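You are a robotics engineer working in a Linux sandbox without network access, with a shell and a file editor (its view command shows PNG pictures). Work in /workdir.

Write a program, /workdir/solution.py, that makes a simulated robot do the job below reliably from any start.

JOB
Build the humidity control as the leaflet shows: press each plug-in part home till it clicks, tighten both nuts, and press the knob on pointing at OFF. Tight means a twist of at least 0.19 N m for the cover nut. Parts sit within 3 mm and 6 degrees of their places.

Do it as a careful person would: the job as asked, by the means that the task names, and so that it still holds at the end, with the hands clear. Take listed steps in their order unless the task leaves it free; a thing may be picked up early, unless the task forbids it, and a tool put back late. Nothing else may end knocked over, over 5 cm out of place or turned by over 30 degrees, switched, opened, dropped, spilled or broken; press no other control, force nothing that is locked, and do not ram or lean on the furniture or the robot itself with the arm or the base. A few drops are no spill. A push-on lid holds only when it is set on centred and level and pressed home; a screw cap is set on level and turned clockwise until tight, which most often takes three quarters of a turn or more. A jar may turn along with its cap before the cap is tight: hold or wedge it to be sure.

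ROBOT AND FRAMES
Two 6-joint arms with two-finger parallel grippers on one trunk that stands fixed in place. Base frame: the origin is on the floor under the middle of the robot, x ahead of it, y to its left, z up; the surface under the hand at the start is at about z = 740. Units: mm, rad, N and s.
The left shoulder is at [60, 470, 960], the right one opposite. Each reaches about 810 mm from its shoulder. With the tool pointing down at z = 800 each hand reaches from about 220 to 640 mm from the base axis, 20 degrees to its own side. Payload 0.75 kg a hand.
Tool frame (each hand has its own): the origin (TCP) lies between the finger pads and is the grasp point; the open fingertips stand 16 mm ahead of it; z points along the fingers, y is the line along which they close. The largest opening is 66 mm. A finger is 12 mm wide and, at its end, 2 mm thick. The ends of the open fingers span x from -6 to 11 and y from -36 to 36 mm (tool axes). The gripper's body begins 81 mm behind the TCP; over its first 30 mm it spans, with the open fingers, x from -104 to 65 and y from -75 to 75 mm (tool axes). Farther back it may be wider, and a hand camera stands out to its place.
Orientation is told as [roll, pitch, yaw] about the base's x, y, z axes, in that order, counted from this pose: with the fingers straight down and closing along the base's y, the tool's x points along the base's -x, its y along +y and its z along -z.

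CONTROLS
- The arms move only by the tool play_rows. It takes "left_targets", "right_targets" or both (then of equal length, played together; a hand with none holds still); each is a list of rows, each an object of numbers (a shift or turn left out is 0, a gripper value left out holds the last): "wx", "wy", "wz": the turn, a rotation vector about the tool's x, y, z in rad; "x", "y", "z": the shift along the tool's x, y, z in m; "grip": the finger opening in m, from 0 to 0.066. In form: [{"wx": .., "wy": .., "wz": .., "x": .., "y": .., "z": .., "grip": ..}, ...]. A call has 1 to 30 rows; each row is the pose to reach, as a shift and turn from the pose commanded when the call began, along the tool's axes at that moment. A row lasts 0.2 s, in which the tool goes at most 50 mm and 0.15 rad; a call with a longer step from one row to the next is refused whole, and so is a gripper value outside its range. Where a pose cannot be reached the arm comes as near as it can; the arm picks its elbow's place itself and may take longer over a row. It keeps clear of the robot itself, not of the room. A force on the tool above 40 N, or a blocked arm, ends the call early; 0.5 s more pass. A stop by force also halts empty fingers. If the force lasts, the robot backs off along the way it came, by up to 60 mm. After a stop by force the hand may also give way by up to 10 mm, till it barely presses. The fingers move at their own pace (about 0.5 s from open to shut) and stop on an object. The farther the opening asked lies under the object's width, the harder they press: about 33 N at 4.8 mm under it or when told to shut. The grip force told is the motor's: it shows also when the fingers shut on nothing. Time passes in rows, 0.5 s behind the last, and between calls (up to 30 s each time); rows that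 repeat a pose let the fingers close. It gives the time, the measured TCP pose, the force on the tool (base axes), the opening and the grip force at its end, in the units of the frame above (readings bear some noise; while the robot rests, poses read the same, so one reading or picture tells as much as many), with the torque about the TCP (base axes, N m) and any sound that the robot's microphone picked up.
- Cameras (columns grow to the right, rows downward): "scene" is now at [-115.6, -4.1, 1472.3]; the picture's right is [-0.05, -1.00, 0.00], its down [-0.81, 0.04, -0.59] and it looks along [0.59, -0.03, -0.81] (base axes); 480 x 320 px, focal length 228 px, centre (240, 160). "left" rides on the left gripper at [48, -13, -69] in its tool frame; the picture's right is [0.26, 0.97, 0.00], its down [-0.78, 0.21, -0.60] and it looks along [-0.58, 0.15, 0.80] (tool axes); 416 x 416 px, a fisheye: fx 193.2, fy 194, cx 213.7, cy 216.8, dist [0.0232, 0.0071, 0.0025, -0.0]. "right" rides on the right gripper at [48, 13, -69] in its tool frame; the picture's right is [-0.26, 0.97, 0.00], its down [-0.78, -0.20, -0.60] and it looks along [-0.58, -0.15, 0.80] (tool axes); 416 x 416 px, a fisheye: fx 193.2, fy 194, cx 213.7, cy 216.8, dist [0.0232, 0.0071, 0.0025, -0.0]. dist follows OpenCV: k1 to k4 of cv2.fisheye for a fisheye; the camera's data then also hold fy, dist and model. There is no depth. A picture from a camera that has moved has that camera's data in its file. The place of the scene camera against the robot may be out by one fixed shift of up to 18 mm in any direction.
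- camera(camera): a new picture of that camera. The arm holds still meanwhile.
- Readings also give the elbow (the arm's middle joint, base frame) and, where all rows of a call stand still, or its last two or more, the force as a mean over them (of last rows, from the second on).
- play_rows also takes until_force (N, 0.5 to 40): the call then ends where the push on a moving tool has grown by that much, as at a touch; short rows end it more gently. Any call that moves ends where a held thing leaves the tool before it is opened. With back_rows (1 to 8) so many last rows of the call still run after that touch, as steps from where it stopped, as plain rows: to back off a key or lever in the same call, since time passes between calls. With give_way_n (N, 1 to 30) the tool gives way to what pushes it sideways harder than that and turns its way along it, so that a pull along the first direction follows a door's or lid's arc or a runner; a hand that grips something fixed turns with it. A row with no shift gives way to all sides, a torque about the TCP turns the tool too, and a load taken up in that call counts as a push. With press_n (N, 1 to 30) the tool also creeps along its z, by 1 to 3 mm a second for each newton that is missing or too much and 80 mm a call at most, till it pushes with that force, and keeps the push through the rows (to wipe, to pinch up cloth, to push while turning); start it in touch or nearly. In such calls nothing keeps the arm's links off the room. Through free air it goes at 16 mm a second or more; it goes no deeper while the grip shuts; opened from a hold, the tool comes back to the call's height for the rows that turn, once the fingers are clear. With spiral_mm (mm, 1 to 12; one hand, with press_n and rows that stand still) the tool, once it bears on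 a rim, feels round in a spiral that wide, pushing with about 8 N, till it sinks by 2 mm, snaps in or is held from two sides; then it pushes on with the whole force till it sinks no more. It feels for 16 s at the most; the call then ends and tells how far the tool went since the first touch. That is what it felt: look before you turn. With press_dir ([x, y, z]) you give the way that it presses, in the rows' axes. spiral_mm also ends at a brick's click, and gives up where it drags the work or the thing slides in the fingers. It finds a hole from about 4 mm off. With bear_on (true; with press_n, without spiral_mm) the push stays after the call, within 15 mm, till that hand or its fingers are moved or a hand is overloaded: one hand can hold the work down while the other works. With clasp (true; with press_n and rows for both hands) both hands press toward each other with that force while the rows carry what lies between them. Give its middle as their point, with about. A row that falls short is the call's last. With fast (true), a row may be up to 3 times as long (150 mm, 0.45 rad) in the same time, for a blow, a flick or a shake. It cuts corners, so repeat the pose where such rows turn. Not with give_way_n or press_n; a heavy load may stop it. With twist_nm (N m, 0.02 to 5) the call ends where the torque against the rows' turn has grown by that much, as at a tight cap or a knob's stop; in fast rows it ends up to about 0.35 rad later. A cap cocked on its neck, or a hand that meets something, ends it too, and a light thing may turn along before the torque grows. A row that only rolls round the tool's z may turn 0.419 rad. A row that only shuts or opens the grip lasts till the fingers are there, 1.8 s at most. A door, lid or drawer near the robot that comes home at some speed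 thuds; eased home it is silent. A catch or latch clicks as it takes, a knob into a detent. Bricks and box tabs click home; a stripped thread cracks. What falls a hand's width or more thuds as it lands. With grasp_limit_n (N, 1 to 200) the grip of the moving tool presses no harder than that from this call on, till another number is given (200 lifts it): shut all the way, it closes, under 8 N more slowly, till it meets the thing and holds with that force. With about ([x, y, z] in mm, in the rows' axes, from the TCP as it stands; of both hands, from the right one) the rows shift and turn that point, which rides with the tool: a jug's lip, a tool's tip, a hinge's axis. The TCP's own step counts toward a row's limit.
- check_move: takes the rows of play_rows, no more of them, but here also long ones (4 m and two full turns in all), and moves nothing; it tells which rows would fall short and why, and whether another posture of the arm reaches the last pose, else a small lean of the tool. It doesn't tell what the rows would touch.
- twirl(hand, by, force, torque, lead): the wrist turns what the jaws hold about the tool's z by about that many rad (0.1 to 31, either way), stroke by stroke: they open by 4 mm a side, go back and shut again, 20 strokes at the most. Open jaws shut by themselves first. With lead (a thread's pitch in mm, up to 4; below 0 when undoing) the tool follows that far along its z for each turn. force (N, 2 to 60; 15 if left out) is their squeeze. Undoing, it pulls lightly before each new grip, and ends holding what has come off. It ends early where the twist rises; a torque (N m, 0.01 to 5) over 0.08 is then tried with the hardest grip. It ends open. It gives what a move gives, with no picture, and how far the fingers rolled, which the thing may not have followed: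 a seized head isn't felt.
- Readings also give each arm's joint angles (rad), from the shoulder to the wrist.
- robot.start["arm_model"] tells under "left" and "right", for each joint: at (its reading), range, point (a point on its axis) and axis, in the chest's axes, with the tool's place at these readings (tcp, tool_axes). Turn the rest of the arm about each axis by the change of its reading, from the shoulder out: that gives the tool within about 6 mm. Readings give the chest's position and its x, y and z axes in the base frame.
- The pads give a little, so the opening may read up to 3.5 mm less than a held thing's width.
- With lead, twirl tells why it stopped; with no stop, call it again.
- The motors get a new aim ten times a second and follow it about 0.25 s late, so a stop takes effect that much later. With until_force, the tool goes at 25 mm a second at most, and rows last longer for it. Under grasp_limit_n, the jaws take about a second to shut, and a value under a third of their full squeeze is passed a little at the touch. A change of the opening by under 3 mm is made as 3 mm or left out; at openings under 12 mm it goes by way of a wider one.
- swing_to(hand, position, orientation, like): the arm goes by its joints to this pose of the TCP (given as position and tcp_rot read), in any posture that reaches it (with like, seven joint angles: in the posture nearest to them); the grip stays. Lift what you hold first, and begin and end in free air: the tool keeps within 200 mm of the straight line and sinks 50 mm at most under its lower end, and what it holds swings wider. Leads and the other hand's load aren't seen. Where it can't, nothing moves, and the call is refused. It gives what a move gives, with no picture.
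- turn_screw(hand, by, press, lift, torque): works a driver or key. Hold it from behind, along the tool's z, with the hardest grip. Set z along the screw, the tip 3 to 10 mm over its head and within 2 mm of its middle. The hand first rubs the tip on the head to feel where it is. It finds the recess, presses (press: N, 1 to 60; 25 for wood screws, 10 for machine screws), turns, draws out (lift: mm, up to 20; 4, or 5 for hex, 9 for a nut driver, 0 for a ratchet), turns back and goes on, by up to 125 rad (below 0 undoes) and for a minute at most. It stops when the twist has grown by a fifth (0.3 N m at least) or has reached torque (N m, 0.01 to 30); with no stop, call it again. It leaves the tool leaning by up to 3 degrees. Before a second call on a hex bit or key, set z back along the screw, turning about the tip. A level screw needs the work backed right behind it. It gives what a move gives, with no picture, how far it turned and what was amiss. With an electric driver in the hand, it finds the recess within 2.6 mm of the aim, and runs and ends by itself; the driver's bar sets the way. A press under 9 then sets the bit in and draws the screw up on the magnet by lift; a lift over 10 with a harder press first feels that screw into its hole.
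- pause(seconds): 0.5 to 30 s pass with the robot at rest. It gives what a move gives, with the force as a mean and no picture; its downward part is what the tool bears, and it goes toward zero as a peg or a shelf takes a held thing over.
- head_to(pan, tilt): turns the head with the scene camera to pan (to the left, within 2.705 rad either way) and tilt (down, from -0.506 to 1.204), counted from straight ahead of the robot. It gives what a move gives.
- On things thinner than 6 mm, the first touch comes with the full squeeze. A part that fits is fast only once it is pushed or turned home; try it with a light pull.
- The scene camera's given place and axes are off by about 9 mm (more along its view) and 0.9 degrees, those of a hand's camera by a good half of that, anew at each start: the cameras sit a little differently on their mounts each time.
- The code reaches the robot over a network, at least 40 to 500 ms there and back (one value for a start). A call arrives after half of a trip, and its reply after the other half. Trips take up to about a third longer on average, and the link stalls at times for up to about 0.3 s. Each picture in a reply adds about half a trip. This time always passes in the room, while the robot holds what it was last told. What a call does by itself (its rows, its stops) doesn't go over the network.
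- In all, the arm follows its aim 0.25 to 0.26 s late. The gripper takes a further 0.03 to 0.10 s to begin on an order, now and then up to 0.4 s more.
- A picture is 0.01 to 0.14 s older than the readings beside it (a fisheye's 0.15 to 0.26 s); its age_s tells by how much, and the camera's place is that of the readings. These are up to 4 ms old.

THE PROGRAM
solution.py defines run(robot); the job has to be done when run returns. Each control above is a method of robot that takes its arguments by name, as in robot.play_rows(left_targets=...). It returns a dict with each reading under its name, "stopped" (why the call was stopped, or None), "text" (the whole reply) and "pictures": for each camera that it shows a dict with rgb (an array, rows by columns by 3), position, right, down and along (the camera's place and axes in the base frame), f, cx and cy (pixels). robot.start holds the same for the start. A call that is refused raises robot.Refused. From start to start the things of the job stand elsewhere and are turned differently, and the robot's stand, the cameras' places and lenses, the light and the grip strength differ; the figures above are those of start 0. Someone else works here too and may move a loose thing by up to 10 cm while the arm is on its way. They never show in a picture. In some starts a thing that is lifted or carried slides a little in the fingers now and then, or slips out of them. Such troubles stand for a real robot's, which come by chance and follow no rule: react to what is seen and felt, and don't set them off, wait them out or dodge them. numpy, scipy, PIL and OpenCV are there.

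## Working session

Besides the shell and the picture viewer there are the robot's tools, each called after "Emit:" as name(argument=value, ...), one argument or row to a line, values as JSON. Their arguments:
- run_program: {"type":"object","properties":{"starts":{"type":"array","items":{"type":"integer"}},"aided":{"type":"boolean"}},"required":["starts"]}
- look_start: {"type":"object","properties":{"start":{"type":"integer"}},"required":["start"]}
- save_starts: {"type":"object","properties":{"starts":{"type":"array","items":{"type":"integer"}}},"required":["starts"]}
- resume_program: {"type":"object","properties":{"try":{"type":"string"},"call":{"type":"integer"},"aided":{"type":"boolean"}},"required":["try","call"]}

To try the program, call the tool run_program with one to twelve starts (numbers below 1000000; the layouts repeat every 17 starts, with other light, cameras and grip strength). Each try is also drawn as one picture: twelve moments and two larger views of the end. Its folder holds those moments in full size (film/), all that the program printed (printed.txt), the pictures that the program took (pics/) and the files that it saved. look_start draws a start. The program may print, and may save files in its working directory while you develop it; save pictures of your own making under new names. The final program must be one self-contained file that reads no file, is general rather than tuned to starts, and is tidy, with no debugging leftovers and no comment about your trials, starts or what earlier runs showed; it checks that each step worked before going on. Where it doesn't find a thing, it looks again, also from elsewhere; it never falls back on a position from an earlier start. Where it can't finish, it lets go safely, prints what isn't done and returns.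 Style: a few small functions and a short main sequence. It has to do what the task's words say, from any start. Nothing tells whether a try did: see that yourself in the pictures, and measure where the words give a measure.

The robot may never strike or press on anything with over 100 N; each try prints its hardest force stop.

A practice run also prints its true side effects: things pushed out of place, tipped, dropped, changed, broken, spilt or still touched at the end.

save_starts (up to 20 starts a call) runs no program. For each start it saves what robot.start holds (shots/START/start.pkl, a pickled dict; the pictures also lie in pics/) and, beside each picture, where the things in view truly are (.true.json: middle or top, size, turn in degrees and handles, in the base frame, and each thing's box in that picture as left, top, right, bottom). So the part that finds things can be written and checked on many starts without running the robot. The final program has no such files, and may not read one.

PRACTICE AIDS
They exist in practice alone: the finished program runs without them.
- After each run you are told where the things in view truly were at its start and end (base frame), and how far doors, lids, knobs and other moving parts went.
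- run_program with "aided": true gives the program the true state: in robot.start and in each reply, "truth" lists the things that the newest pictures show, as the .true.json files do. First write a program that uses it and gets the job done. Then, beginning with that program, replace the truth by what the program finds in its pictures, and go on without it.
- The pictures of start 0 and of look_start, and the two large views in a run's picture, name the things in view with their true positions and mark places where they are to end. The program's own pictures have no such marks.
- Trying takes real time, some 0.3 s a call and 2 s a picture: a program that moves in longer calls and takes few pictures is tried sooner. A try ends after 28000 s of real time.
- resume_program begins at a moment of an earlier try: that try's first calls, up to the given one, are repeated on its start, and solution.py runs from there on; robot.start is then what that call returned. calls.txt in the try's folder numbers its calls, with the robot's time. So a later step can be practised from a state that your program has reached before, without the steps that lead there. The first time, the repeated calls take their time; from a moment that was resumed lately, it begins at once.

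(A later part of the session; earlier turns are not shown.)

```bash
cd /workdir; cat src/i_bench.py
```

```text
# ---------------------------------------------------------------- what is known of the work, and looking at it

def find_kit(picture):
    """The kit board's rough pose in the robot's frame, from the head's picture."""
    view, step, level = View(picture), 5, 752
    x, y = np.mgrid[200:900:step, -750:750:step]
    rgb = view.colours(view.project(np.stack([x, y, np.full(x.shape, level)], -1)))
    warmth = (rgb[..., 0] - rgb[..., 2]) / (rgb.max(-1) + 10)
    wood = np.clip((warmth - 0.18) * 10, -1, 1) * (rgb.max(-1) > 70)
    u, v = np.mgrid[-230:231:step, -440:441:step]
    found = []
    for yaw in np.radians(np.arange(-12, 13, 2)):
        outside = np.maximum(np.abs(u * np.cos(yaw) + v * np.sin(yaw)) - BOARD_SIZE[0] / 2,
                             np.abs(v * np.cos(yaw) - u * np.sin(yaw)) - BOARD_SIZE[1] / 2)
        rim = np.float32(-np.clip(outside / step, -1, 1) * np.clip(6 - np.abs(outside) / step, 0, 1))
        scores = cv2.filter2D(wood, -1, rim, borderType=cv2.BORDER_CONSTANT)
        found.append((scores.max(), x.flat[scores.argmax()], y.flat[scores.argmax()], yaw))
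    _, x, y, yaw = max(found)
    return pose((x, y, level), turn(Z * yaw))


def in_frame(axes, information):
    both = np.kron(np.eye(2), axes)
    return both @ information @ both.T


class Bench:
    """The arms, the parts and what has been seen of them."""

    def __init__(self, robot):
        kit = find_kit(robot.start["pictures"]["scene"])
        self.robot, self.arms = robot, [Arm(robot, name, kit) for name in ("left", "right")]
        self.pcb, self.plug_ins, self.cover, self.nuts, self.knob = all_parts()
        self.case = Part("case", case_shape(), WHITE, (None, None, None), [(0, 0, 0)], 1, np.eye(4))
        self.case.pose, self.case.fitted, self.pcb.pose = pose(CASE_PLACE), True, pose(STAND_PLACE)
        self.pcb.information = spread(2, 1)
        self.parts = [self.case, self.pcb, *self.plug_ins, self.cover, *self.nuts, self.knob]
        for arm in self.arms:
            self.place_view(arm, robot.start["pictures"][arm.name], fingers=True)
            arm.resume()

    def things(self, *without):
        """(shape, pose) pairs of the kit board, the table and the parts that lie about or are fitted."""
        without += tuple(arm.load for arm in self.arms)
        return [(KIT, np.eye(4)), (TABLE, np.eye(4))] + [
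            (part.shape, part.pose) for part in self.parts if part.pose is not None and part not in without]

    def holder(self, part):
        return next((arm for arm in self.arms if arm.load is part), None)

    def relief(self, *without):
        return Relief(self.things(*without) + [(WALLS, np.eye(4))])

    def look(self, arm, fingers=False):
        return self.place_view(arm, self.robot.camera(camera=arm.name)["pictures"][arm.name], fingers)

    def place_view(self, arm, picture, fingers):
        """Work out from where a hand's picture was taken, and so where that hand truly is."""
        view = View(picture)
        arm.refine(view.camera @ inverse(arm.seat), 0.01)
        wedges, knuckles = finger_solids(arm.opening)
        if fingers:
            view.camera, view.riders = arm.model.mount, [(Shape(knuckles, 50), inverse(arm.model.mount))]
            fit = locate(view, [(Shape(wedges), np.eye(4))], [], spread(4, 0.4), 24, 6)
            if fit.score > 0.45:
                arm.model.learn(np.full(6, np.nan), view.camera, fit.information)
        view.camera, prior = arm.model.expect(arm.joints)
        view.riders = [(Shape(wedges + knuckles, 50), inverse(arm.model.mount))]
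        if arm.load:
            view.riders.append((arm.load.shape, inverse(arm.model.mount) @ arm.hold))
            prior = np.linalg.inv(np.linalg.inv(prior) + np.linalg.inv(spread(0.8, 0.2)) * (not arm.load.small))
        marks = [part for part in (self.case, self.pcb, self.cover)
                 if part.pose is not None and part is not arm.load and (part.fitted or part is self.pcb)]
        kit, *others = self.things(*marks)
        mm, rad = np.sqrt(np.diag(np.linalg.inv(prior))).reshape(2, 3).max(1)
        reach = float(np.clip(500 * (mm / max(view.camera[2, 3], 80) + rad), 5, 32))
        fit = locate(view, [kit] + [(part.shape, part.pose) for part in marks], others, prior, reach, 1 + int(reach) // 3)
        view.placed = fit.score > 0.45 and fit.count > 150
        if view.placed and not (arm.load and not arm.load.small):
            arm.model.learn(arm.joints, view.camera, fit.information)
        arm.drift = view.camera @ inverse(arm.model.tool(arm.joints) @ arm.model.mount)
        return view

    def refit(self, part, views, prior, reach=6):
        """Sharpen a part's pose from views; returns how well its edges were seen there."""
        fit = Fit(views, [(part.shape, part.pose)], self.things(part), prior, reach, part.centre, 1.5 if part.small else 2.5)
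        if fit.score > 0.45:
            part.pose, part.information = fit.pose, fit.information + prior
        return fit.score

    def confirm(self, part, view):
        """Sharpen a part's pose from a close view, which may also show that it lies the other way round."""
        prior = np.linalg.inv(np.linalg.inv(part.information) + np.linalg.inv(spread((2, 2, 0.2), (0.3, 0.3, 3))))
        other = Fit([view], [(part.shape, part.flipped)], self.things(part), prior, 12, part.centre, 1.5) if part.small else None
        score = self.refit(part, [view], prior, 12)
        view.score = (round(score, 2), other and round(other.score, 2))
        if other and not part.fitted and other.score > max(score + 0.06, 0.55):
            part.pose = other.pose
        elif score < 0.45:
            part.fitted = False
            raise Setback(f"the {part.name} is not where it was")

    def check_hold(self, arm):
        """Look how the hand holds its load, which may have slid; returns the view."""
        part = arm.load
        if arm.opening < arm.width - 2.5:
            raise Setback(f"the {part.name} slipped out")
        view = self.look(arm)
        view.riders.pop()
        fits = [Fit([view], [(part.shape, arm.tool @ arm.first_hold)], self.things(),
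                    in_frame(arm.tool[:3, :3], spread((mm, 0.5, mm), (1, degrees, 1))), reach, apply(arm.tool, 10 * Z), 2)
                for mm, degrees, reach in ((0.6, 1.5, 6), (3, 6, 24))]
        slid = int(fits[1].score > fits[0].score + 0.1)
        view.hold_score = [round(f.score, 2) for f in fits]
        if fits[slid].score > 0.4:
            arm.hold = inverse(arm.tool) @ fits[slid].pose
            arm.first_hold = arm.hold if slid else arm.first_hold
        part.pose = arm.tool @ arm.hold
        return view

    # -------- going places

    def outline(self, arm, tools):
        """The outermost points of the hand and its load."""
        return apply(tools, np.vstack([arm.hand.hull] + ([apply(arm.hold, arm.load.shape.corners)] if arm.load else [])))

    def ascent(self, arm, tool, level):
        """Joint angles from a pose straight up till all of the hand is over that level, or as far as it reaches."""
        rise = max(level - self.outline(arm, tool)[:, 2].min(), 0)
        joints = arm.joints_for(shifted(tool, np.linspace(0, rise, 2 + int(rise / 25))[:, None] * Z))
        return list(joints[np.cumprod(np.r_[True, slack(joints[1:]) > -0.1]) > 0].clip(LOWEST - 0.1, HIGHEST))

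    def crossing(self, arm, start, end):
        """Joint angles between two postures, with the arm raised and drawn in as far as it takes to clear the work."""
        joints = np.array([start] + arm.between(start, end, 30))
        for _ in range(60):
            outline = self.outline(arm, arm.model.tool(joints))
            joints[:, 1] -= 0.02 * (outline[..., 2].min(1) < SAFE_LEVEL - 10)
            joints[:, 2] += 0.02 * ((outline[..., 0] - 0.2 * outline[..., 2]).max(1) > LEAFLET_FROM - 25)
        return list(joints)

    def level_crossing(self, arm, tool):
        """Joint angles that carry a large load to a pose without tipping it."""
        start, relief, routes = arm.tool @ arm.hold, self.relief(), []
        twist, share = difference(tool @ arm.hold, start), np.linspace(0, 1, 21)[1:, None]
        inward = unit((arm.shoulder - start[:3, 3]) * (1, 1, 0))
        long_way = twist[3:] - 2 * np.pi * unit(twist[3:])
        for spin, bow, rise, lag in itertools.product((twist[3:], long_way), (0, 50, 100, 150), (0, 25, 50, 75), (1, 2)):
            places = start[:3, 3] + share ** lag * twist[:3] + np.sqrt(4 * share * (1 - share)) * (bow * inward + rise * Z)
            loads = pose(places, turn(share * spin) @ start[:3, :3])
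            joints = arm.joints_for(loads @ inverse(arm.hold))
            steps = np.diff([arm.joints, *joints], axis=0)
            if np.abs(steps).max() < 0.8 and tilt(loads @ pose(axes=turn(X * np.pi))).max() < 15:
                room = np.minimum(slack(joints) + 0.08, 0.3) * ~near_body(arm, joints)
                crowding = relief.crowding(apply(loads, arm.load.skin[::3]))
                cost = np.sum(0.2 / np.maximum(room, 1e-9) + 10 * crowding) + 5 * np.sum(steps ** 2) + (bow + rise) / 50
                routes.append((cost, list(joints)))
        cost, route = min(routes, key=lambda option: option[0], default=(np.inf, None))
        if cost > 1000:
            raise Setback(f"no way was found to carry the {arm.load.name}")
        return route

    def travel(self, arm, tool, grip=None):
        """Go up, across and down to a pose; the fingers take the new opening on the way."""
        for other in self.arms:
            if other is not arm:
                self.park(other)
        if arm.load and not arm.load.small:
            arm.sweep(self.level_crossing(arm, tool), 25)
        else:
            up, down = self.ascent(arm, arm.tool, SAFE_LEVEL), self.ascent(arm, tool, SAFE_LEVEL)[::-1]
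            if distance(arm.model.tool(up[-1]), arm.tool)[0] > 3:
                arm.sweep(up[1:], 25)
            arm.sweep(self.crossing(arm, up[-1], down[0]) + down[1:-1], 36, grip)
        arm.drift = np.eye(4)
        arm.step(tool, 15)

    def is_parked(self, arm):
        return np.abs(arm.joints - PARKED).max() < 0.1

    def park(self, arm):
        if not self.is_parked(arm):
            up = self.ascent(arm, arm.tool, SAFE_LEVEL + 30)
            arm.sweep(up[1:] + self.crossing(arm, up[-1], PARKED))

    def viewpoint(self, arm, target, along, apart):
        """A cost and a tool pose from which the camera sees the target from about this direction and distance."""
        axes = leaning(np.arange(0, 360, 15), (0, 10, 20, 30, 40, 50))
        tools = pose(target - axes @ (arm.seat[:3, 3] + Z * apart), axes)
        costs = posture_cost(arm, tools, SAFE_LEVEL - 15) + 20 * (1 - axes[:, :, 2] @ unit(np.array(along)))
        costs += 0.2 * np.abs(arm.model.joints(tools) - arm.joints).max(1)
        costs[apply(tools, arm.hand.hull)[..., 0].max(1) > LEAFLET_FROM - 15] = np.inf
        return costs.min(), tools[costs.argmin()]

    def survey(self):
        """Views of the whole kit board, from which the arms also learn how they differ from their readings."""
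        views = []
        for arm in self.arms:
            side = -arm.sign
            for k, (x, y, forward_lean, inward_lean) in enumerate(SURVEY):
                _, tool = self.viewpoint(arm, np.array([x, side * y, 0]), (forward_lean, -side * inward_lean, -1), 240)
                self.travel(arm, tool, (66, 40, 66, 20)[k % 4])
                views.append(self.look(arm, fingers=k < 4))
        return [view for view in views if view.placed]

    # -------- finding parts

    def recognise(self, parts, views, last=None):
        """Give each of the parts the pose in which the views show it, if they do."""
        novelties = [Novelty(view, self.things(*parts)) for view in views]
        for part in parts:
            fits, part.pose = detect(part, novelties, self.things(part), last), None
            if fits and fits[0].score > 0.5 and fits[0].merit > 0.65:
                part.pose, part.information = fits[0].pose, fits[0].information
            for novelty in novelties:
                novelty.maps.clear()
                if part.pose is not None:
                    novelty.claim(part)

    def find_all(self):
        """Survey the kit board and find every part that is not fitted."""
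        views = self.survey()
        loose = [part for part in (self.knob, *self.plug_ins, *self.nuts) if not part.fitted]
        for part in loose:
            part.pose = None
        if self.pcb.pose is not None and not self.pcb.fitted:
            self.refit(self.pcb, views, spread((2, 2, 0.1), (0.05, 0.05, 1)))
        for part in (self.pcb, self.cover):
            if part.pose is None:
                self.recognise([part], views)
        self.recognise(loose, views)

    def views_of(self, place, count):
        """Pictures of a place from different sides."""
        views = []
        for side in (0.45 * X, -0.25 * X + 0.45 * Y, -0.25 * X - 0.45 * Y)[:count]:
            options = [(*self.viewpoint(arm, place, side - Z, 215), arm) for arm in self.arms]
            _, tool, arm = min(options, key=lambda option: option[0] + 3 * self.is_parked(option[2]))
            self.travel(arm, tool, 66)
            views.append(self.look(arm))
        return [view for view in views if view.placed]

    def find(self, part, last):
        """Look for a part round its last pose, and then everywhere."""
        if last is not None:
            self.recognise([part], self.views_of(apply(last, part.middle).clip((-220, -450, 0), (150, 450, 60)), 3), last)
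        if part.pose is None:
            self.find_all()
        if part.pose is None:
            raise Setback(f"the {part.name} is nowhere to be seen")


PARKED = np.array([0, -0.57, 2.26, 0, 1.45, 0])
SURVEY = [(-100, 60, 0.3, 0.3), (-110, 200, -0.3, 0), (-110, 350, 0, 0.4), (-100, 330, 0.6, -0.2), (80, 360, 0.3, 0.3),
          (80, 150, 0.3, 0.2), (-60, 160, 0.2, -0.4)]
```

```bash
cd /workdir; cat src/j_moves.py src/k_job.py
```

```text
# ---------------------------------------------------------------- taking a part and putting it down

def lifted(tool, height):
    """The tool's pose moved up in the plane between its fingers."""
    return shifted(tool, height * unit(Z - tool[:3, 1] * tool[2, 1]))


def take(bench, arm, part, grasp, opening):
    """Pick a part up, unless a close look shows that it lies otherwise than the grasp was meant for."""
    planned = part.pose
    bench.travel(arm, lifted(planned @ grasp, 32), opening)
    bench.confirm(part, bench.look(arm))
    if distance(part.pose, planned)[1] > 25:
        return
    tool = part.pose @ grasp
    for height in (18, 9, 3):
        arm.step(lifted(tool, height))
    arm.settle(tool, 1.2, 5, 1.3)
    hold = part.squeezed(inverse(arm.tool) @ part.pose)
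    arm.grip(0)
    if not opening - 26 < arm.opening < opening - 3 or arm.opening < 3:
        raise Setback(f"the fingers missed the {part.name}")
    arm.load, arm.width, arm.hold, arm.first_hold = part, arm.opening, hold, hold
    for height in (12, 20):
        arm.step(shifted(arm.tool, height * Z))
    bench.check_hold(arm)


def holding(arm, goal, height):
    """The tool's pose that has the load so high over a goal."""
    return shifted(goal, height * Z) @ inverse(arm.hold)


def height_over(arm, goal):
    return (arm.tool @ arm.hold)[2, 3] - goal[2, 3]


def bring(bench, arm, goal, heights):
    """Carry the load over the goal and down to the last of the heights, looking on the way."""
    bench.travel(arm, holding(arm, goal, heights[0]))
    for height in heights[1:]:
        bench.check_hold(arm)
        arm.settle(holding(arm, goal, height), 1.2, 3, 2.5)
    arm.settle(holding(arm, goal, heights[-1]), 0.9, 3, 3)


def withdraw(arm, gap):
    arm.grip(arm.opening + gap + 1)
    arm.load, tool = None, arm.tool
    for height in (8, 20, 36):
        arm.step(lifted(tool, height), 6)


def put_down(bench, arm, place):
    part = arm.load
    bring(bench, arm, place, (25, 10, 4))
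    arm.step(holding(arm, place, -2))
    part.pose = shifted(place, (apply(arm.tool @ arm.hold, part.middle) - apply(place, part.middle)) * (1, 1, 0))
    part.information = spread((3, 3, 0.2), (0.3, 0.3, 5))
    withdraw(arm, TAKE_GAP)
    bench.confirm(part, bench.look(arm))


def let_go(bench, arm):
    """Put the load down on a free spot, tilted as it is."""
    part, relief = arm.load, bench.relief()
    axes = about(Z, np.radians(np.arange(0, 360, 15))) @ (arm.tool @ arm.hold)[:3, :3]
    places = np.concatenate([part.resting(axes, x, y, 0) for x, y in relief.free_spots()])
    places = shifted(places, np.maximum(4 - arm.hand.lowest(places @ inverse(arm.hold)), 0)[:, None] * Z)
    tools = places @ inverse(arm.hold)
    crowding = relief.crowding(apply(tools, arm.hand.cloud(arm.opening + TAKE_GAP)))
    crowding += relief.crowding(apply(shifted(places, 4.2 * Z), part.skin))
    put_down(bench, arm, places[np.argmin(posture_cost(arm, tools) + np.minimum(crowding, 100))])


def best_touch(bench, part, shifts):
    """A cost, an arm and the poses of its shut fingers on top of the part, for following these shifts."""
    relief, axes = bench.relief(part), leaning(np.arange(0, 360, 10), np.arange(0, 61, 5))
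    top = np.r_[part.centre[:2], apply(part.pose, part.shape.corners)[:, 2].max()]
    tips = np.array([(x, 0, FINGERTIP) for x in (-1.3, 8.7)])[np.int32(axes[:, 2, 0] < 0)]
    tools = pose(top - (axes @ tips[..., None])[..., 0], axes)
    options = [(np.inf, None, None)]
    for arm, way in itertools.product(bench.arms, shifts):
        paths = shifted(tools[:, None], way)
        costs = posture_cost(arm, paths, rise=30).max(1) + way[-1] @ unit(part.centre - arm.shoulder) / 15
        options += [(costs[i] + relief.crowding(apply(paths[i], arm.hand.cloud(0))).max(), arm, paths[i])
                    for i in np.argsort(costs)[:40] if np.isfinite(costs[i])]
    return min(options, key=lambda option: option[0])


def touch(bench, part, shifts):
    """Set the shut fingers on top of a part; returns the arm and its poses along the best of the shifts."""
    _, arm, path = best_touch(bench, part, shifts)
    if arm is None:
        raise Setback(f"the {part.name} is out of reach")
    bench.travel(arm, shifted(path[0], 25 * Z), 0)
    bench.look(arm)
    arm.step(shifted(path[0], 8 * Z))
    arm.settle(shifted(path[0], Z), 1.2, 4, 1.5)
    arm.hold = pose((PAD_MIDDLE, 0, FINGERTIP))
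    return arm, path


def drag(bench, part):
    """Draw a part that cannot be grasped toward an arm."""
    relief = bench.relief(part)
    ways = about(Z, np.radians(np.arange(0, 360, 15)))[:, None, 0] * np.linspace(0, 60, 7)[:, None]
    arm, path = touch(bench, part, [way for way in ways if -190 < part.centre[0] + way[-1, 0] < 150
                                    and relief.crowding(apply(shifted(part.pose, way + 3 * Z), part.skin)).max() < 2])
    joints = arm.joints_for(path)
    arm.bear_down([arm.aim] * 4 + list(arm.aim + np.repeat(joints - joints[0], 3, 0)), 4)
    arm.resume()
    arm.step(shifted(arm.tool, 20 * Z))
    last, part.pose = shifted(part.pose, path[-1, :3, 3] - path[0, :3, 3]), None
    bench.find(part, last)


# ---------------------------------------------------------------- fitting a part

def lower(bench, arm, goal):
    """Thread the circuit board or the cover over the studs and down onto its seat."""
    part, top = arm.load, arm.load.rise
    bring(bench, arm, goal, (top + 4, top - 2))
    for height in np.linspace(top - 9, 1, 9):
        if height > 35:
            bench.check_hold(arm)
        arm.settle(holding(arm, goal, height), 1.3, 3, 3)
        if height_over(arm, goal) > height + 6:
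            arm.seek(3)
    arm.push(5)
    if height_over(arm, goal) > 3:
        arm.seek(3)
    arm.relax()
    if height_over(arm, goal) > 3:
        raise Setback(f"the {part.name} did not go down")
    part.pose, part.fitted, part.information = goal, True, spread(1, 0.5)
    withdraw(arm, RELEASE_GAP + 3)


def enters(bench, arm, goal, depth):
    """Set the load lightly into a socket or onto a pin of that depth; returns whether it went in."""
    bring(bench, arm, goal, depth + np.array([26, 12, 5]))
    for height in np.linspace(depth + 1, 1, 1 + round(depth / 6)):
        arm.step(holding(arm, goal, height), 2)
    arm.push(4)
    return height_over(arm, goal) < 0.65 * depth


def clicks(arm):
    """Push harder and harder till there is a click; returns whether there was."""
    with contextlib.suppress(Setback):
        for force in (16, 27, 36, 46):
            if "snap" not in arm.heard:
                arm.push(force)
    arm.relax()
    return "snap" in arm.heard


def press_home(bench, arm, goal):
    """Press the load in till it clicks. An arm at full stretch is too weak for that, and leaves it to the fingertips."""
    part, arm.heard = arm.load, ""
    depth = SHAFT_DEPTH if part.round else FOOT
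    if not (enters(bench, arm, goal, depth) and clicks(arm)):
        arm.seek(4)
    if not clicks(arm):
        bench.check_hold(arm)
        if height_over(arm, goal) > 0.65 * depth or distance(part.pose, goal)[1] > 6:
            raise Setback(f"the {part.name} did not go in")
    part.pose, part.fitted = goal, "snap" in arm.heard
    withdraw(arm, RELEASE_GAP)
    if not part.fitted:
        arm, path = touch(bench, part, np.zeros((1, 1, 3)))
        arm.heard = ""
        part.fitted = clicks(arm)
        arm.step(shifted(path[0], 25 * Z))
    if not part.fitted:
        raise Setback(f"the {part.name} did not click")


def set_on(bench, arm, goal):
    """Slide a nut down its stud to where the thread begins."""
    nut, start = arm.load, shifted(goal, THREAD * Z)
    if not enters(bench, arm, start, STUD_TOP - start[2, 3]):
        arm.seek(4)
        if height_over(arm, start) > 3.5:
            raise Setback(f"the {nut.name} did not go onto its stud")
    arm.relax()
    nut.pose, nut.fitted, nut.information = goal, True, spread((0.3, 0.3, 3), 0.3)
    withdraw(arm, RELEASE_GAP + 3)


def best_stroke(bench, nut):
    """The arm, and its tool poses round the nut, that make the easiest long clockwise stroke."""
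    ways, relief, options = grasps([(Y, None, Z * 8.5, 0)], np.arange(-45, 46, 5))[0], bench.relief(nut), []
    tools = nut.pose @ pose(axes=about(-Z, np.radians(np.arange(0, 660, 6)))) @ ways[:, None]
    for arm, arc in itertools.product(bench.arms, tools):
        jumps = np.abs(np.diff(arm.model.joints(arc), axis=0)).max(1) > 0.3
        costs = posture_cost(arm, arc, rise=25) + np.r_[np.where(jumps, np.inf, 0), 0]
        costs[costs < 5] += relief.crowding(apply(arc[costs < 5], arm.hand.cloud(STROKE_OPENING)))
        options += [((costs[first:first + count].mean() + 1 + 0.2 * bench.is_parked(arm)) / count, arm, arc[first:first + count])
                    for first in range(60) for count in (10, 16, 22, 28, 37, 46)]
    return min(options, key=lambda option: option[0])[1:]


def stroke(arm, path, **options):
    """Grip the nut, turn it along a path of joint angles and let go; returns whether it met the full twist."""
    arm.grip(0)
    if not 19 < arm.opening < 27:
        raise Setback("the fingers missed the nut")
    with contextlib.suppress(Setback):
        arm.play(arm.aim + path[1:] - path[0], twist_nm=TIGHT, **options)
    stopped, twist = arm.reply["stopped"], arm.reply[arm.name + "_wrist_torque"][2]
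    arm.grip(STROKE_OPENING)
    if stopped:
        arm.resume()
    return "torque" in (stopped or "") or twist > TIGHT


def tighten(bench, nut):
    """Turn a nut clockwise, stroke by stroke, till a fresh grip meets the full twist at once."""
    arm, arc = best_stroke(bench, nut)
    bench.travel(arm, lifted(arc[0], 25), STROKE_OPENING)
    bench.confirm(nut, bench.look(arm))
    arm.step(lifted(arc[0], 8))
    arm.step(arc[0])
    path, lead, firm = arm.joints_for(arc), arm.leads(arm.joints).mean(0), False
    for _ in range(10 * 60 // len(arc)):
        arm.settle(arc[0], 1.8, 3, 1.3)
        was_firm = firm
        firm = stroke(arm, np.linspace(path[0], path[4], 8)) if was_firm else stroke(arm, path[::3], fast=True)
        if firm and was_firm:
            return withdraw(arm, 2)
        reached = np.linalg.norm(path - arm.joints, axis=1).argmin()
        arm.play(path[:max(reached, 1):3][::-1] + lead, fast=True)
        lead = lead + 0.7 * (path[0] - arm.joints)
    raise Setback(f"the {nut.name} did not get tight")


# ---------------------------------------------------------------- the job

def recover(bench):
    """Get the hands clear after a setback, with the load if there still is one."""
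    for arm in bench.arms:
        if arm.load:
            arm.load.pose = arm.tool @ arm.hold
        if arm.load and arm.opening < arm.width - 2.5:
            arm.load = None
        if not bench.is_parked(arm):
            with contextlib.suppress(Setback):
                arm.resume()
                if arm.load is None:
                    arm.grip(arm.opening + 6)
                arm.sweep(bench.ascent(arm, arm.tool, bench.outline(arm, arm.tool)[:, 2].min() + 30)[1:], 8)


def persist(bench, part, move):
    """Repeat a move till it returns True; a part that got away is looked for anew. Returns whether that worked."""
    setbacks, last = 0, None
    for _ in range(40):
        try:
            if part.pose is None:
                bench.find(part, last)
            if move(bench, part):
                return True
        except Setback as setback:
            print(f"{part.name}: {setback}")
            recover(bench)
            setbacks, last = setbacks + 1, last if part.pose is None else part.pose
            if not part.fitted and bench.holder(part) is None:
                part.pose = None
            if setbacks > 9:
                break
    return False


def move_toward(bench, part, goals, arrive):
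    """Make the next move that brings a part to one of the goals."""
    step = plan(bench.arms, part, bench.relief(part), goals)
    if step is None:
        return let_go(bench, bench.holder(part)) if bench.holder(part) else drag(bench, part)
    arm, grasp, opening, place, final = step
    tool = (place if arm.load else part.pose) @ grasp
    try:
        if arm.load:
            (arrive if final else put_down)(bench, arm, place)
        else:
            take(bench, arm, part, grasp, opening)
    except Setback:
        part.misses.append(tool)
        raise


def make_reachable(bench, part):
    """Move a small part aside if it could not be taken once the parts before it are fitted."""
    earlier = bench.parts[1:bench.parts.index(part)]
    later_on = Relief(bench.things(part, *earlier) + [(other.shape, other.seat) for other in earlier] + [(WALLS, np.eye(4))])
    if bench.holder(part) is None and plan(bench.arms, part, later_on, part.seat @ part.twins):
        return True
    move_toward(bench, part, resting_places(part, bench.relief(part))[0], put_down)


def fit_plug_in(bench, part):
    if not part.fitted:
        move_toward(bench, part, part.seat @ part.twins, press_home)
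    return part.fitted


def fit_large(bench, part):
    if bench.holder(part) or not part.is_seated():
        return move_toward(bench, part, part.seat @ part.twins, lower)
    return verify(bench, part)


def fit_nut(bench, nut):
    if bench.holder(nut) or not nut.is_seated(THREAD + 3):
        return move_toward(bench, nut, nut.seat @ nut.twins, set_on)
    nut.pose, nut.fitted = nut.seat, True
    tighten(bench, nut)
    return True


def fit_knob(bench, knob):
    return fit_plug_in(bench, knob) and verify(bench, knob)


def verify(bench, part):
    """Look from two sides whether a part sits at its seat."""
    part.fitted = False
    views = bench.views_of(part.centre, 2)
    if bench.refit(part, views, spread(2, 2 + 3 * part.small)) < 0.45 or not part.is_seated():
        raise Setback(f"the {part.name} does not sit at its place")
    part.fitted = True
    return True


def finish(bench):
    """Put down what is still held, and draw both arms back."""
    for arm in bench.arms:
        for _ in range(3):
            try:
                if arm.load:
                    let_go(bench, arm)
                bench.park(arm)
                break
            except Setback:
                recover(bench)


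def run(robot):
    bench = Bench(robot)
    steps = [(bench.pcb, fit_large), *[(part, fit_plug_in) for part in bench.plug_ins], (bench.cover, fit_large),
             *[(nut, fit_nut) for nut in bench.nuts], (bench.knob, fit_knob)]
    for part, _ in steps:
        if part.small:
            persist(bench, part, make_reachable)
    while steps and persist(bench, *steps[0]):
        print(f"{steps.pop(0)[0].name}: done")
    finish(bench)
    print("Not done: " + ", ".join(part.name for part, _ in steps) if steps else "The humidity control is built.")
```

```bash
cd /workdir; cat src/c_vision.py; cat dev/h.py; cat dev/ed.py; cat dev/x19.py; cat dev/ev.sh dev/lg.sh
```

```text
# ---------------------------------------------------------------- pictures, and fitting shapes to their edges

class View:
    """A picture with its lens, the camera's pose, and what hides parts of it (in the camera's frame)."""

    def __init__(self, picture):
        self.rgb = np.float32(picture["rgb"])
        self.smooth = cv2.GaussianBlur(self.rgb, (0, 0), 0.6)
        self.focal = np.array([picture["f"], picture.get("fy", picture["f"])])
        self.centre = np.array([picture["cx"], picture["cy"]])
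        self.dist = picture["dist"] if picture.get("model") == "fisheye" else None
        axes = np.array([picture["right"], picture["down"], picture["along"]]).T
        self.camera = pose(picture["position"], Rotation.from_matrix(axes).as_matrix())
        self.riders = []

    def _bulge(self, angle):
        return 1 + angle ** 2 * np.polyval(self.dist[::-1], angle ** 2)

    def project(self, points):
        local = apply(inverse(self.camera), points)
        if self.dist is None:
            scale = 1 / np.maximum(local[..., 2], 1e-3)
        else:
            radius = np.maximum(np.hypot(local[..., 0], local[..., 1]), 1e-9)
            angle = np.arctan2(radius, local[..., 2])
            scale = angle * self._bulge(angle) / radius
        return self.centre + self.focal * local[..., :2] * scale[..., None]

    def rays(self, pixels):
        flat = (pixels - self.centre) / self.focal
        if self.dist is None:
            return unit(np.c_[flat, np.ones(len(flat))]) @ self.camera[:3, :3].T
        angle = radius = np.maximum(np.linalg.norm(flat, axis=1), 1e-9)
        for _ in range(5):
            angle = radius / self._bulge(angle)
        return np.c_[flat * (np.sin(angle) / radius)[:, None], np.cos(angle)] @ self.camera[:3, :3].T

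    def shows(self, pixels, border=4):
        inside = np.all((pixels > border) & (pixels < np.array(self.rgb.shape[1::-1]) - 1 - border), -1)
        if self.dist is not None:
            inside &= np.linalg.norm(pixels - self.centre, axis=-1) < LENS_CIRCLE - border
        return inside

    def colours(self, pixels):
        return cv2.remap(self.smooth, np.float32(pixels), None, cv2.INTER_LINEAR, borderMode=cv2.BORDER_REPLICATE)

    def cast(self, things, pixels):
        things = things + [(shape, self.camera @ at) for shape, at in self.riders]
        return cast(things, self.camera[:3, 3], self.rays(pixels))


def lit(colour, normal):
    return colour * (0.5 + 0.5 * np.maximum(normal[:, 2:], -0.4))


def visible_edges(view, shape, at, others, spacing):
    """The edge points that should show: index, pixel, direction across, and the colour step to look for."""
    sight = shape.points - apply(inverse(at), view.camera[:3, 3])
    front_a, front_b = np.sum(sight * shape.normal_a, 1) < 0, np.sum(sight * shape.normal_b, 1) < 0
    index = np.flatnonzero(np.where(shape.rounded, front_a ^ front_b, front_a | front_b))
    pixels = view.project(apply(at, shape.points[index]))
    along = view.project(apply(at, shape.points[index] + shape.tangents[index])) - pixels
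    keep = view.shows(pixels) & (shape.rank[index] * spacing < np.linalg.norm(along, axis=1))
    index, pixels, across = index[keep], pixels[keep], unit(along[keep]) @ [[0, 1], [-1, 0]]
    probes = np.vstack([pixels + across * offset for offset in (-0.7, 0.7, 0)])
    depth, colour, normal, owner = (np.split(a, 3) for a in view.cast([(shape, at)] + others, probes))
    seen = depth[2] > np.linalg.norm(sight[index], axis=1) - 0.8
    seen &= np.all(np.isfinite(depth[:2]) | (not others), 0)
    before, after = (np.where(owner[k][:, None] < 0, BACKDROP, lit(colour[k], normal[k])) for k in (0, 1))
    same = np.all(colour[0] == colour[1], 1)
    seen &= ~same | (np.sum(normal[0] * normal[1], 1) < 0.8)
    either_way = same & (np.abs(normal[0][:, 2] - normal[1][:, 2]) < 0.4)
    mean = unit(before + after)
    step = after - before
    step = np.where(same[:, None], mean * np.where(np.sum(step * mean, 1, keepdims=True) < 0, -1, 1),
                    unit(step - 0.75 * mean * np.sum(step * mean, 1, keepdims=True)))
    return index[seen], pixels[seen], across[seen], step[seen], either_way[seen]


def edge_offsets(view, pixels, across, step, either_way, reach):
    """The three clearest colour steps across each edge point: how far off (px) and how clear (0 to 1)."""
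    offsets = np.arange(-reach - 1, reach + 1.1, 0.5)
    line = pixels[:, None] + across[:, None] * offsets[:, None]
    beside = (across @ [[0, 1], [-1, 0]])[:, None]
    profile = np.einsum("nsc,nc->ns", sum(view.colours(line + k * beside) for k in (-1, 0, 1)) / 3, step)
    slope = profile[:, 2:] - profile[:, :-2]
    slope = np.where(either_way[:, None], np.abs(slope), slope)
    left, middle, right = slope[:, :-2], slope[:, 1:-1], slope[:, 2:]
    peaks = np.where((middle > left) & (middle >= right) & view.shows(line[:, 2:-2], 2), np.maximum(middle, 0), 0)
    places = offsets[2:-2] + 0.25 * (right - left) / np.maximum(2 * middle - left - right, 1e-6)
    best = np.argsort(-peaks, 1)[:, :3 + int(reach) // 8]
    peaks = np.take_along_axis(peaks, best, 1)
    clear = peaks ** 2 / (peaks ** 2 + 3.0 ** 2 + 0.25 * peaks[:, :1] ** 2) * 1.25
    return np.where(peaks > 0, np.take_along_axis(places, best, 1), 0), clear


def edge_evidence(views, group, others, pivot, reach, spacing):
    """For the edge points of all views: their motion (px) per twist of the group, offsets and clearness."""
    found = []
    for view, (shape, at) in itertools.product(views, group):
        rest = others + [member for member in group if member[1] is not at]
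        index, pixels, across, step, either_way = visible_edges(view, shape, at, rest, spacing)
        if len(index):
            points = apply(at, shape.points[index])
            slide = np.stack([np.sum((view.project(points + 0.01 * axis) - pixels) * across, 1) / 0.01
                              for axis in (X, Y, Z)], 1)
            found.append((np.c_[slide, np.cross(points - pivot, slide)],
                          *edge_offsets(view, pixels, across, step, either_way, reach)))
    return [np.vstack(column) for column in zip(*found)]


def agreement(offsets, clear, moved, width):
    return clear * np.exp(-0.5 * ((offsets - moved[..., None]) / width) ** 2)


def best_guess(motion, offsets, clear, prior, drift, width):
    """The twist, of many drawn from the prior, under which most edge points fall on colour steps."""
    draws = np.random.default_rng(0).standard_normal((600, 6)) @ np.linalg.cholesky(np.linalg.inv(prior)).T
    draws[0] = drift
    some = slice(None, None, 1 + len(motion) // 400)
    votes = agreement(offsets[some], clear[some], (draws - drift) @ motion[some].T, width).max(2).sum(1)
    return draws[votes.argmax()] - drift


class Fit:
    """The small motion that best lays the edges of a group of (shape, pose) pairs on the views, and how well."""

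    def __init__(self, views, group, others, prior, reach, pivot, spacing=2.5):
        self.motion, self.score, self.count, self.information = np.eye(4), 0.0, 0, np.zeros((6, 6))
        drift = np.zeros(6)
        for r in [r for r in (reach, reach / 2, reach / 4, reach / 8) if r > 3.5] + [3, 2]:
            moved = [(shape, self.motion @ at) for shape, at in group]
            evidence = edge_evidence(views, moved, others, pivot + drift[:3], round(r), spacing)
            if not evidence:
                break
            twist = best_guess(*evidence, prior, drift, r / 5) if r == reach and r > 7 else np.zeros(6)
            twist = self._settle(*evidence, prior, drift, twist, np.geomspace(r / 2.5, max(r / 8, 0.6), 10))
            self.motion = twisted(self.motion, twist, pivot + drift[:3])
            drift = drift + twist
        self.pose = self.motion @ group[0][1]

    def _settle(self, motion, offsets, clear, prior, drift, twist, widths):
        for width in widths:
            moved = motion @ twist
            match = agreement(offsets, clear, moved, width)
            share = match / (match.sum(1, keepdims=True) + 0.3)
            trust = 1 / (max(width, 0.6) ** 2 * (1 + len(motion) / 150))
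            self.information = trust * (motion.T * share.sum(1)) @ motion
            pull = trust * motion.T @ np.sum(share * (offsets - moved[:, None]), 1)
            twist = twist + np.linalg.solve(self.information + prior, pull - prior @ (drift + twist))
        self.score, self.count = agreement(offsets, clear, motion @ twist, 0.8).max(1).mean(), len(motion)
        return twist


def locate(view, group, others, prior, reach, tries=1):
    """Set the view's camera to where the group's edges say it is."""
    expected, fits = view.camera, []
    draws = np.random.default_rng(1).multivariate_normal(np.zeros(6), np.linalg.inv(prior), tries)
    for draw in draws * (np.arange(tries) > 0)[:, None]:
        view.camera = twisted(expected, draw)
        fit = Fit([view], group, others, prior, reach, view.camera[:3, 3])
        fits.append((fit, inverse(fit.motion) @ view.camera))
        if fit.score > 0.6:
            break
    fit, camera = max(fits, key=lambda pair: pair[0].score)
    view.camera = camera if fit.score > 0.45 else expected
    return fit
"experiment harness"
import sys; sys.path.insert(0,'/workdir/dev')
from n import *
import n as N, os
def tofile(): sys.stdout=open('log.txt','w',buffering=1)
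class Tap:
    def __init__(s,robot,n0=0): s._r=robot; s.n=n0; s.start=robot.start; s.Refused=robot.Refused; s.log=[]; s.verbose=False
    def __getattr__(s,name):
        if name.startswith('_'): raise AttributeError(name)
        f=getattr(s._r,name)
        def g(*a,**k):
            try: r=f(*a,**k)
            except s.Refused as e: print('REFUSED',name,e); raise
            s.n+=1
            extra={a:b for a,b in r.items() if not a.startswith(('left_','right_','chest','head','stop','left joints','right joints')) and a not in('text','time','pictures','truth','taken')}
            if extra or r['stopped']: print(f'   #{s.n}',(r['stopped'] or '').replace('; the commanded pose is now the measured one','').replace('stopped in ',''),str(extra).replace('tool went since the first touch','went'),r.get('left_mean force') if 'left_targets' in k else r.get('right_mean force'))
            if 'truth' in r: s.truth=r['truth']
            return r
        return g
    def __getstate__(s): return {}
def checkpoint(b,name,**more):
    pickle.dump((b,b.robot.n,more),open(f'ck_{name}.pkl','wb')); print('CK',name,'call',b.robot.n)
def restore(robot,path):
    b,n,more=pickle.load(open('/workdir/runs/'+path,'rb')); t=Tap(robot,n); b.robot=t
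    for a in b.arms: a.robot=t; a.heard=""; a.hand=Hand(a.seat[:3,3]); a.force=np.zeros(3)
    pcb,pl,cover,nuts,knob=all_parts(); new={p.name:p for p in [pcb,*pl,cover,*nuts,knob]}
    for p in b.parts:
        if p.name in new: p.__dict__={**new[p.name].__dict__,**{k:v for k,v in p.__dict__.items() if k in('pose','information','fitted','misses')}}
    b.case.shape=case_shape()
    return b,more
def show(b,arm,tag='',goal=None):
    r=arm.reply; s=f"{tag} #{b.robot.n} t{r['time']:.0f} tcp{arm.tool[:3,3].round(1)} e{((arm.joints-arm.aim)*1e3).round().astype(int)} F{np.array(r[arm.name+'_contact_force']).round()} M{np.array(r[arm.name+'_wrist_torque']).round(2)} op{arm.opening}"
    if goal is not None: s+=f" err{(difference(arm.tool,goal)*[1,1,1,57.3,57.3,57.3]).round(1)}"
    print(s)
def tw(a,b): return (difference(a,b)*[1,1,1,57.3,57.3,57.3]).round(2)
def snap(b,view,name,things=None):
    im=draw(view,things if things is not None else [(p.shape,p.pose) for p in b.parts if p.pose is not None],2,sp=4)
    cv2.imwrite(f'my_{name}.png',im[:,:,::-1])
def truth_poses(b,st,views):
    "rough poses from the saved truth, sharpened by fits"
    T=truth(st); names={'red fuse':'red fuse','purple fuse':'purple fuse','sensor':'humidity sensor','knob':'control knob','cover':'control cover'}
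    for p in [b.cover]+b.plug_ins+b.nuts+[b.knob]:
        n=names.get(p.name) or ('plug-in relay' if 'relay' in p.name else 'cover nut' if 'nut' in p.name else p.name.replace('plug','terminal plug'))
        if not T.get(n): continue
        t=T[n].pop(0); c=np.array(t['centre'])-kit_of(st); best=[]
        vs=[v for v in views if v.shows(v.project(c[None]),20)[0] and v.cast([],v.project(c[None]))[3][0]<0]
        vs=sorted(vs,key=lambda v:np.linalg.norm(v.camera[:3,3]-c))[:4]
        for r in [X*np.radians(t['tilt']),Y*np.radians(t['tilt'])][:1+(t['tilt']>0)]:
            for a in range(0,360,90 if p.name!='knob' else 20):
                R=turn(Z*np.radians(t['yaw']+a))@turn(r); f=Fit(vs,[(p.shape,pose(c-R@p.middle,R))],b.things(p),spread(1,4),4,c); best.append((f.score,a,f.pose))
        s,a,p.pose=max(best,key=lambda b:b[0]); print(p.name,round(s,2),len(vs),(p.centre-c).round(1),end='; ')
    print()

def trace(b):
    old=N.Arm.step
    def step(self,tool,*a,**k):
        q0=self.joints; way=self.way_to(tool); old(self,tool,*a,**k)
        print('    step way',(way*1e3).round().astype(int),'miss',((self.joints-q0-way)*1e3).round(1),'err',tw(self.tool,tool).round(1),'lead',((self.aim-self.joints)*1e3).round().astype(int))
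    N.Arm.step=step

def zoom(b,view,name,part,half=35):
    th=[(part.shape,part.pose)]+[(p.shape,p.pose) for p in (b.pcb,) if p is not part]
    cv2.imwrite(f'my_{name}.png',overlay(view,th,part.centre,half if part.small else 130,400)[:,:,::-1])
def watch(b):
    "prints and snaps round the main actions"
    B=N.Bench; A=N.Arm
    ch,cf,pr,st,gr=B.check_hold,B.confirm,A.seek,A.settle,A.grip
    def check_hold(s,arm):
        h0=arm.hold; v=ch(s,arm); print(f' #{s.robot.n} hold',np.array(v.hold_score),v.placed,tw(arm.hold,h0).round(1),'drift',tw(arm.tool,arm.model.tool(arm.joints)).round(1)); zoom(s,v,f'{s.robot.n:04}h',arm.load); return v
    def confirm(s,part,view,*a,**k):
        p0=part.pose
        try: return cf(s,part,view,*a,**k)
        finally:
            if part.pose is not None: print(f' #{s.robot.n} confirm',part.name,getattr(view,'score',0),view.placed,tw(part.pose,p0).round(1)); zoom(s,view,f'{s.robot.n:04}c',part)
    def press(s,*a,**k):
        t0=s.tool; r=pr(s,*a,**k); print(f' #{s.robot.n} seek',a,k,'went',tw(s.tool,t0).round(1),'load at',(s.tool@s.hold)[:3,3].round(1) if s.load else ''); return r
    def settle(s,tool,*a,**k):
        n=s.robot.n; r=st(s,tool,*a,**k); print(f' #{s.robot.n} settled in',s.robot.n-n,tw(s.tool,tool).round(1)); return r
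    def grip(s,*a,**k):
        t0=s.tool; r=gr(s,*a,**k); print(f' #{s.robot.n} grip',np.round(a,1),s.opening,'moved',tw(s.tool,t0).round(1)[:3]); return r
    pu=A.push
    def push(s,f):
        t0=s.tool
        try: pu(s,f)
        finally: print(f' #{s.robot.n} push',f,s.force.round(),'went',tw(s.tool,t0).round(1),'at',(s.tool@s.hold)[:3,3].round(1),'j4',(s.aim-s.joints)[3:5].round(3))
    A.push=push
    pl,rc=N.plan,B.recognise
    def plan(arms,p,*a,**k):
        r=pl(arms,p,*a,**k)
        if r is None: print(f'#{b.robot.n} PLAN',p.name,'NONE',p.centre.round()); return r
        arm,g,o,to,ok=r; print(f'#{b.robot.n} PLAN',p.name,arm.name,'held' if arm.load else p.centre.round(),'tilts',tilt(p.pose@g).round(),tilt(to@g).round(),'pinch',apply(g,(3.7,0,13.5)).round(),g[:3,1].round(1),'cam up',(to@g)[2,0].round(1),'o',round(o),'sl',slack(arm.model.joints(to@g)).round(2),ok or to[:3,3].round()); return r
    def recognise(s,parts,views,*a):
        rc(s,parts,views,*a); print(f'#{s.robot.n} FOUND',len(views),'views',[(p.name,None if p.pose is None else p.centre.round().tolist()) for p in parts] if len(parts)<3 else [p.name for p in parts if p.pose is None])
    N.plan,B.recognise=plan,recognise
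    B.check_hold,B.confirm,A.seek,A.settle,A.grip=check_hold,confirm,press,settle,grip

def survey_of(st):
    d=glob.glob(f'/workdir/runs/0[01][78]_start{st}/survey.pkl')[0]; V=[]
    for p in pickle.load(open(d,'rb')): v=View(p); v.riders=p['riders']; v.placed=True; V.append(v)
    b,_=restore(type('R',(),dict(start=None,Refused=Exception))(),d[len('/workdir/runs/'):].replace('survey.pkl','ck_survey.pkl'))
    for p in b.parts[2:]: p.pose=None
    b.pcb.pose,b.case.pose=pose(STAND_PLACE),pose(CASE_PLACE)
    return b,V

def instrument(b):
    watch(b); ps,st,vf=N.persist,N.stroke,N.verify
    def persist(bench,part,move):
        r=ps(bench,part,move)
        if move is not N.make_reachable or part is bench.knob:
            print('TIME',round(max(a.reply['time'] for a in bench.arms)),end=' '); checkpoint(bench,'ready' if move is N.make_reachable else part.name.replace(' ','_'))
        return r
    def stroke(arm,path,**k):
        e=tw(arm.tool,arm.model.tool(path[0])); r=st(arm,path,**k); print(f' #{arm.robot.n} stroke from',e[:3].round(1),len(path),r); return r
    def verify(bench,part):
        try: return vf(bench,part)
        finally: print(f'#{bench.robot.n} VERIFY',part.name,tw(part.pose,part.seat).round(1))
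    N.persist,N.stroke,N.verify=persist,stroke,verify
def full(robot):
    tofile(); B=N.Bench
    class Bench2:
        def __new__(c,r): N.Bench=B; b=B(r); instrument(b); return b
    N.Bench=Bench2; N.run(Tap(robot))
def carry_on(robot,path):
    tofile(); b,_=restore(robot,path); instrument(b); ps=N.persist; started=[]
    def persist(bench,part,move):
        if move is N.make_reachable: return True
        name=path.split('ck_')[1][:-4]
        if name=='ready': started.append(1)
        if started: return ps(bench,part,move)
        if name==part.name.replace(' ','_'): started.append(1)
        return True
    N.persist=persist; N.Bench=lambda r:b; N.run(robot)
def sub(f,a,b):
    s=open(f).read(); assert s.count(a)==1,(f,s.count(a),a); open(f,'w').write(s.replace(a,b))
def between(f,a,b,new):
    s=open(f).read(); i=s.index(a); j=s.index(b,i) if b else len(s); open(f,'w').write(s[:i]+new+s[j:])
A,B,C,D,E,F,G,H,I,J,K=[f'/workdir/src/{n}.py' for n in 'a_geometry b_models c_vision d_kinematics e_arm f_parts g_plan h_search i_bench j_moves k_job'.split()]
from h import *
def run(robot): full(robot)
#!/bin/bash
grep -E "^(#[0-9]+ (PLAN|FOUND|VERIFY)|TIME|REFUSED|Trace|Not done|The hum|[a-z ]+: )" /workdir/runs/$1/log.txt | grep -v ": done" | sed -E 's/ +/ /g; s/\. / /g; s/\.\]/]/g; s/\.0 / /g' | cut -c1-${2:-150}
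#!/bin/bash
awk -v a=$2 -v b=$3 '{ if (match($0,/#[0-9]+/)) n=substr($0,RSTART+1,RLENGTH-1)+0; if (n>=a && n<=b) print }' /workdir/runs/$1/log.txt | sed -E 's/ +/ /g; s/\. / /g; s/\.\]/]/g; s/\[ /[/g; s/ \]/]/g; s/ j4 .*//; s/np.float(64|32)//g; s/\((left|right) hand\)//' | cut -c1-${4:-150}
```

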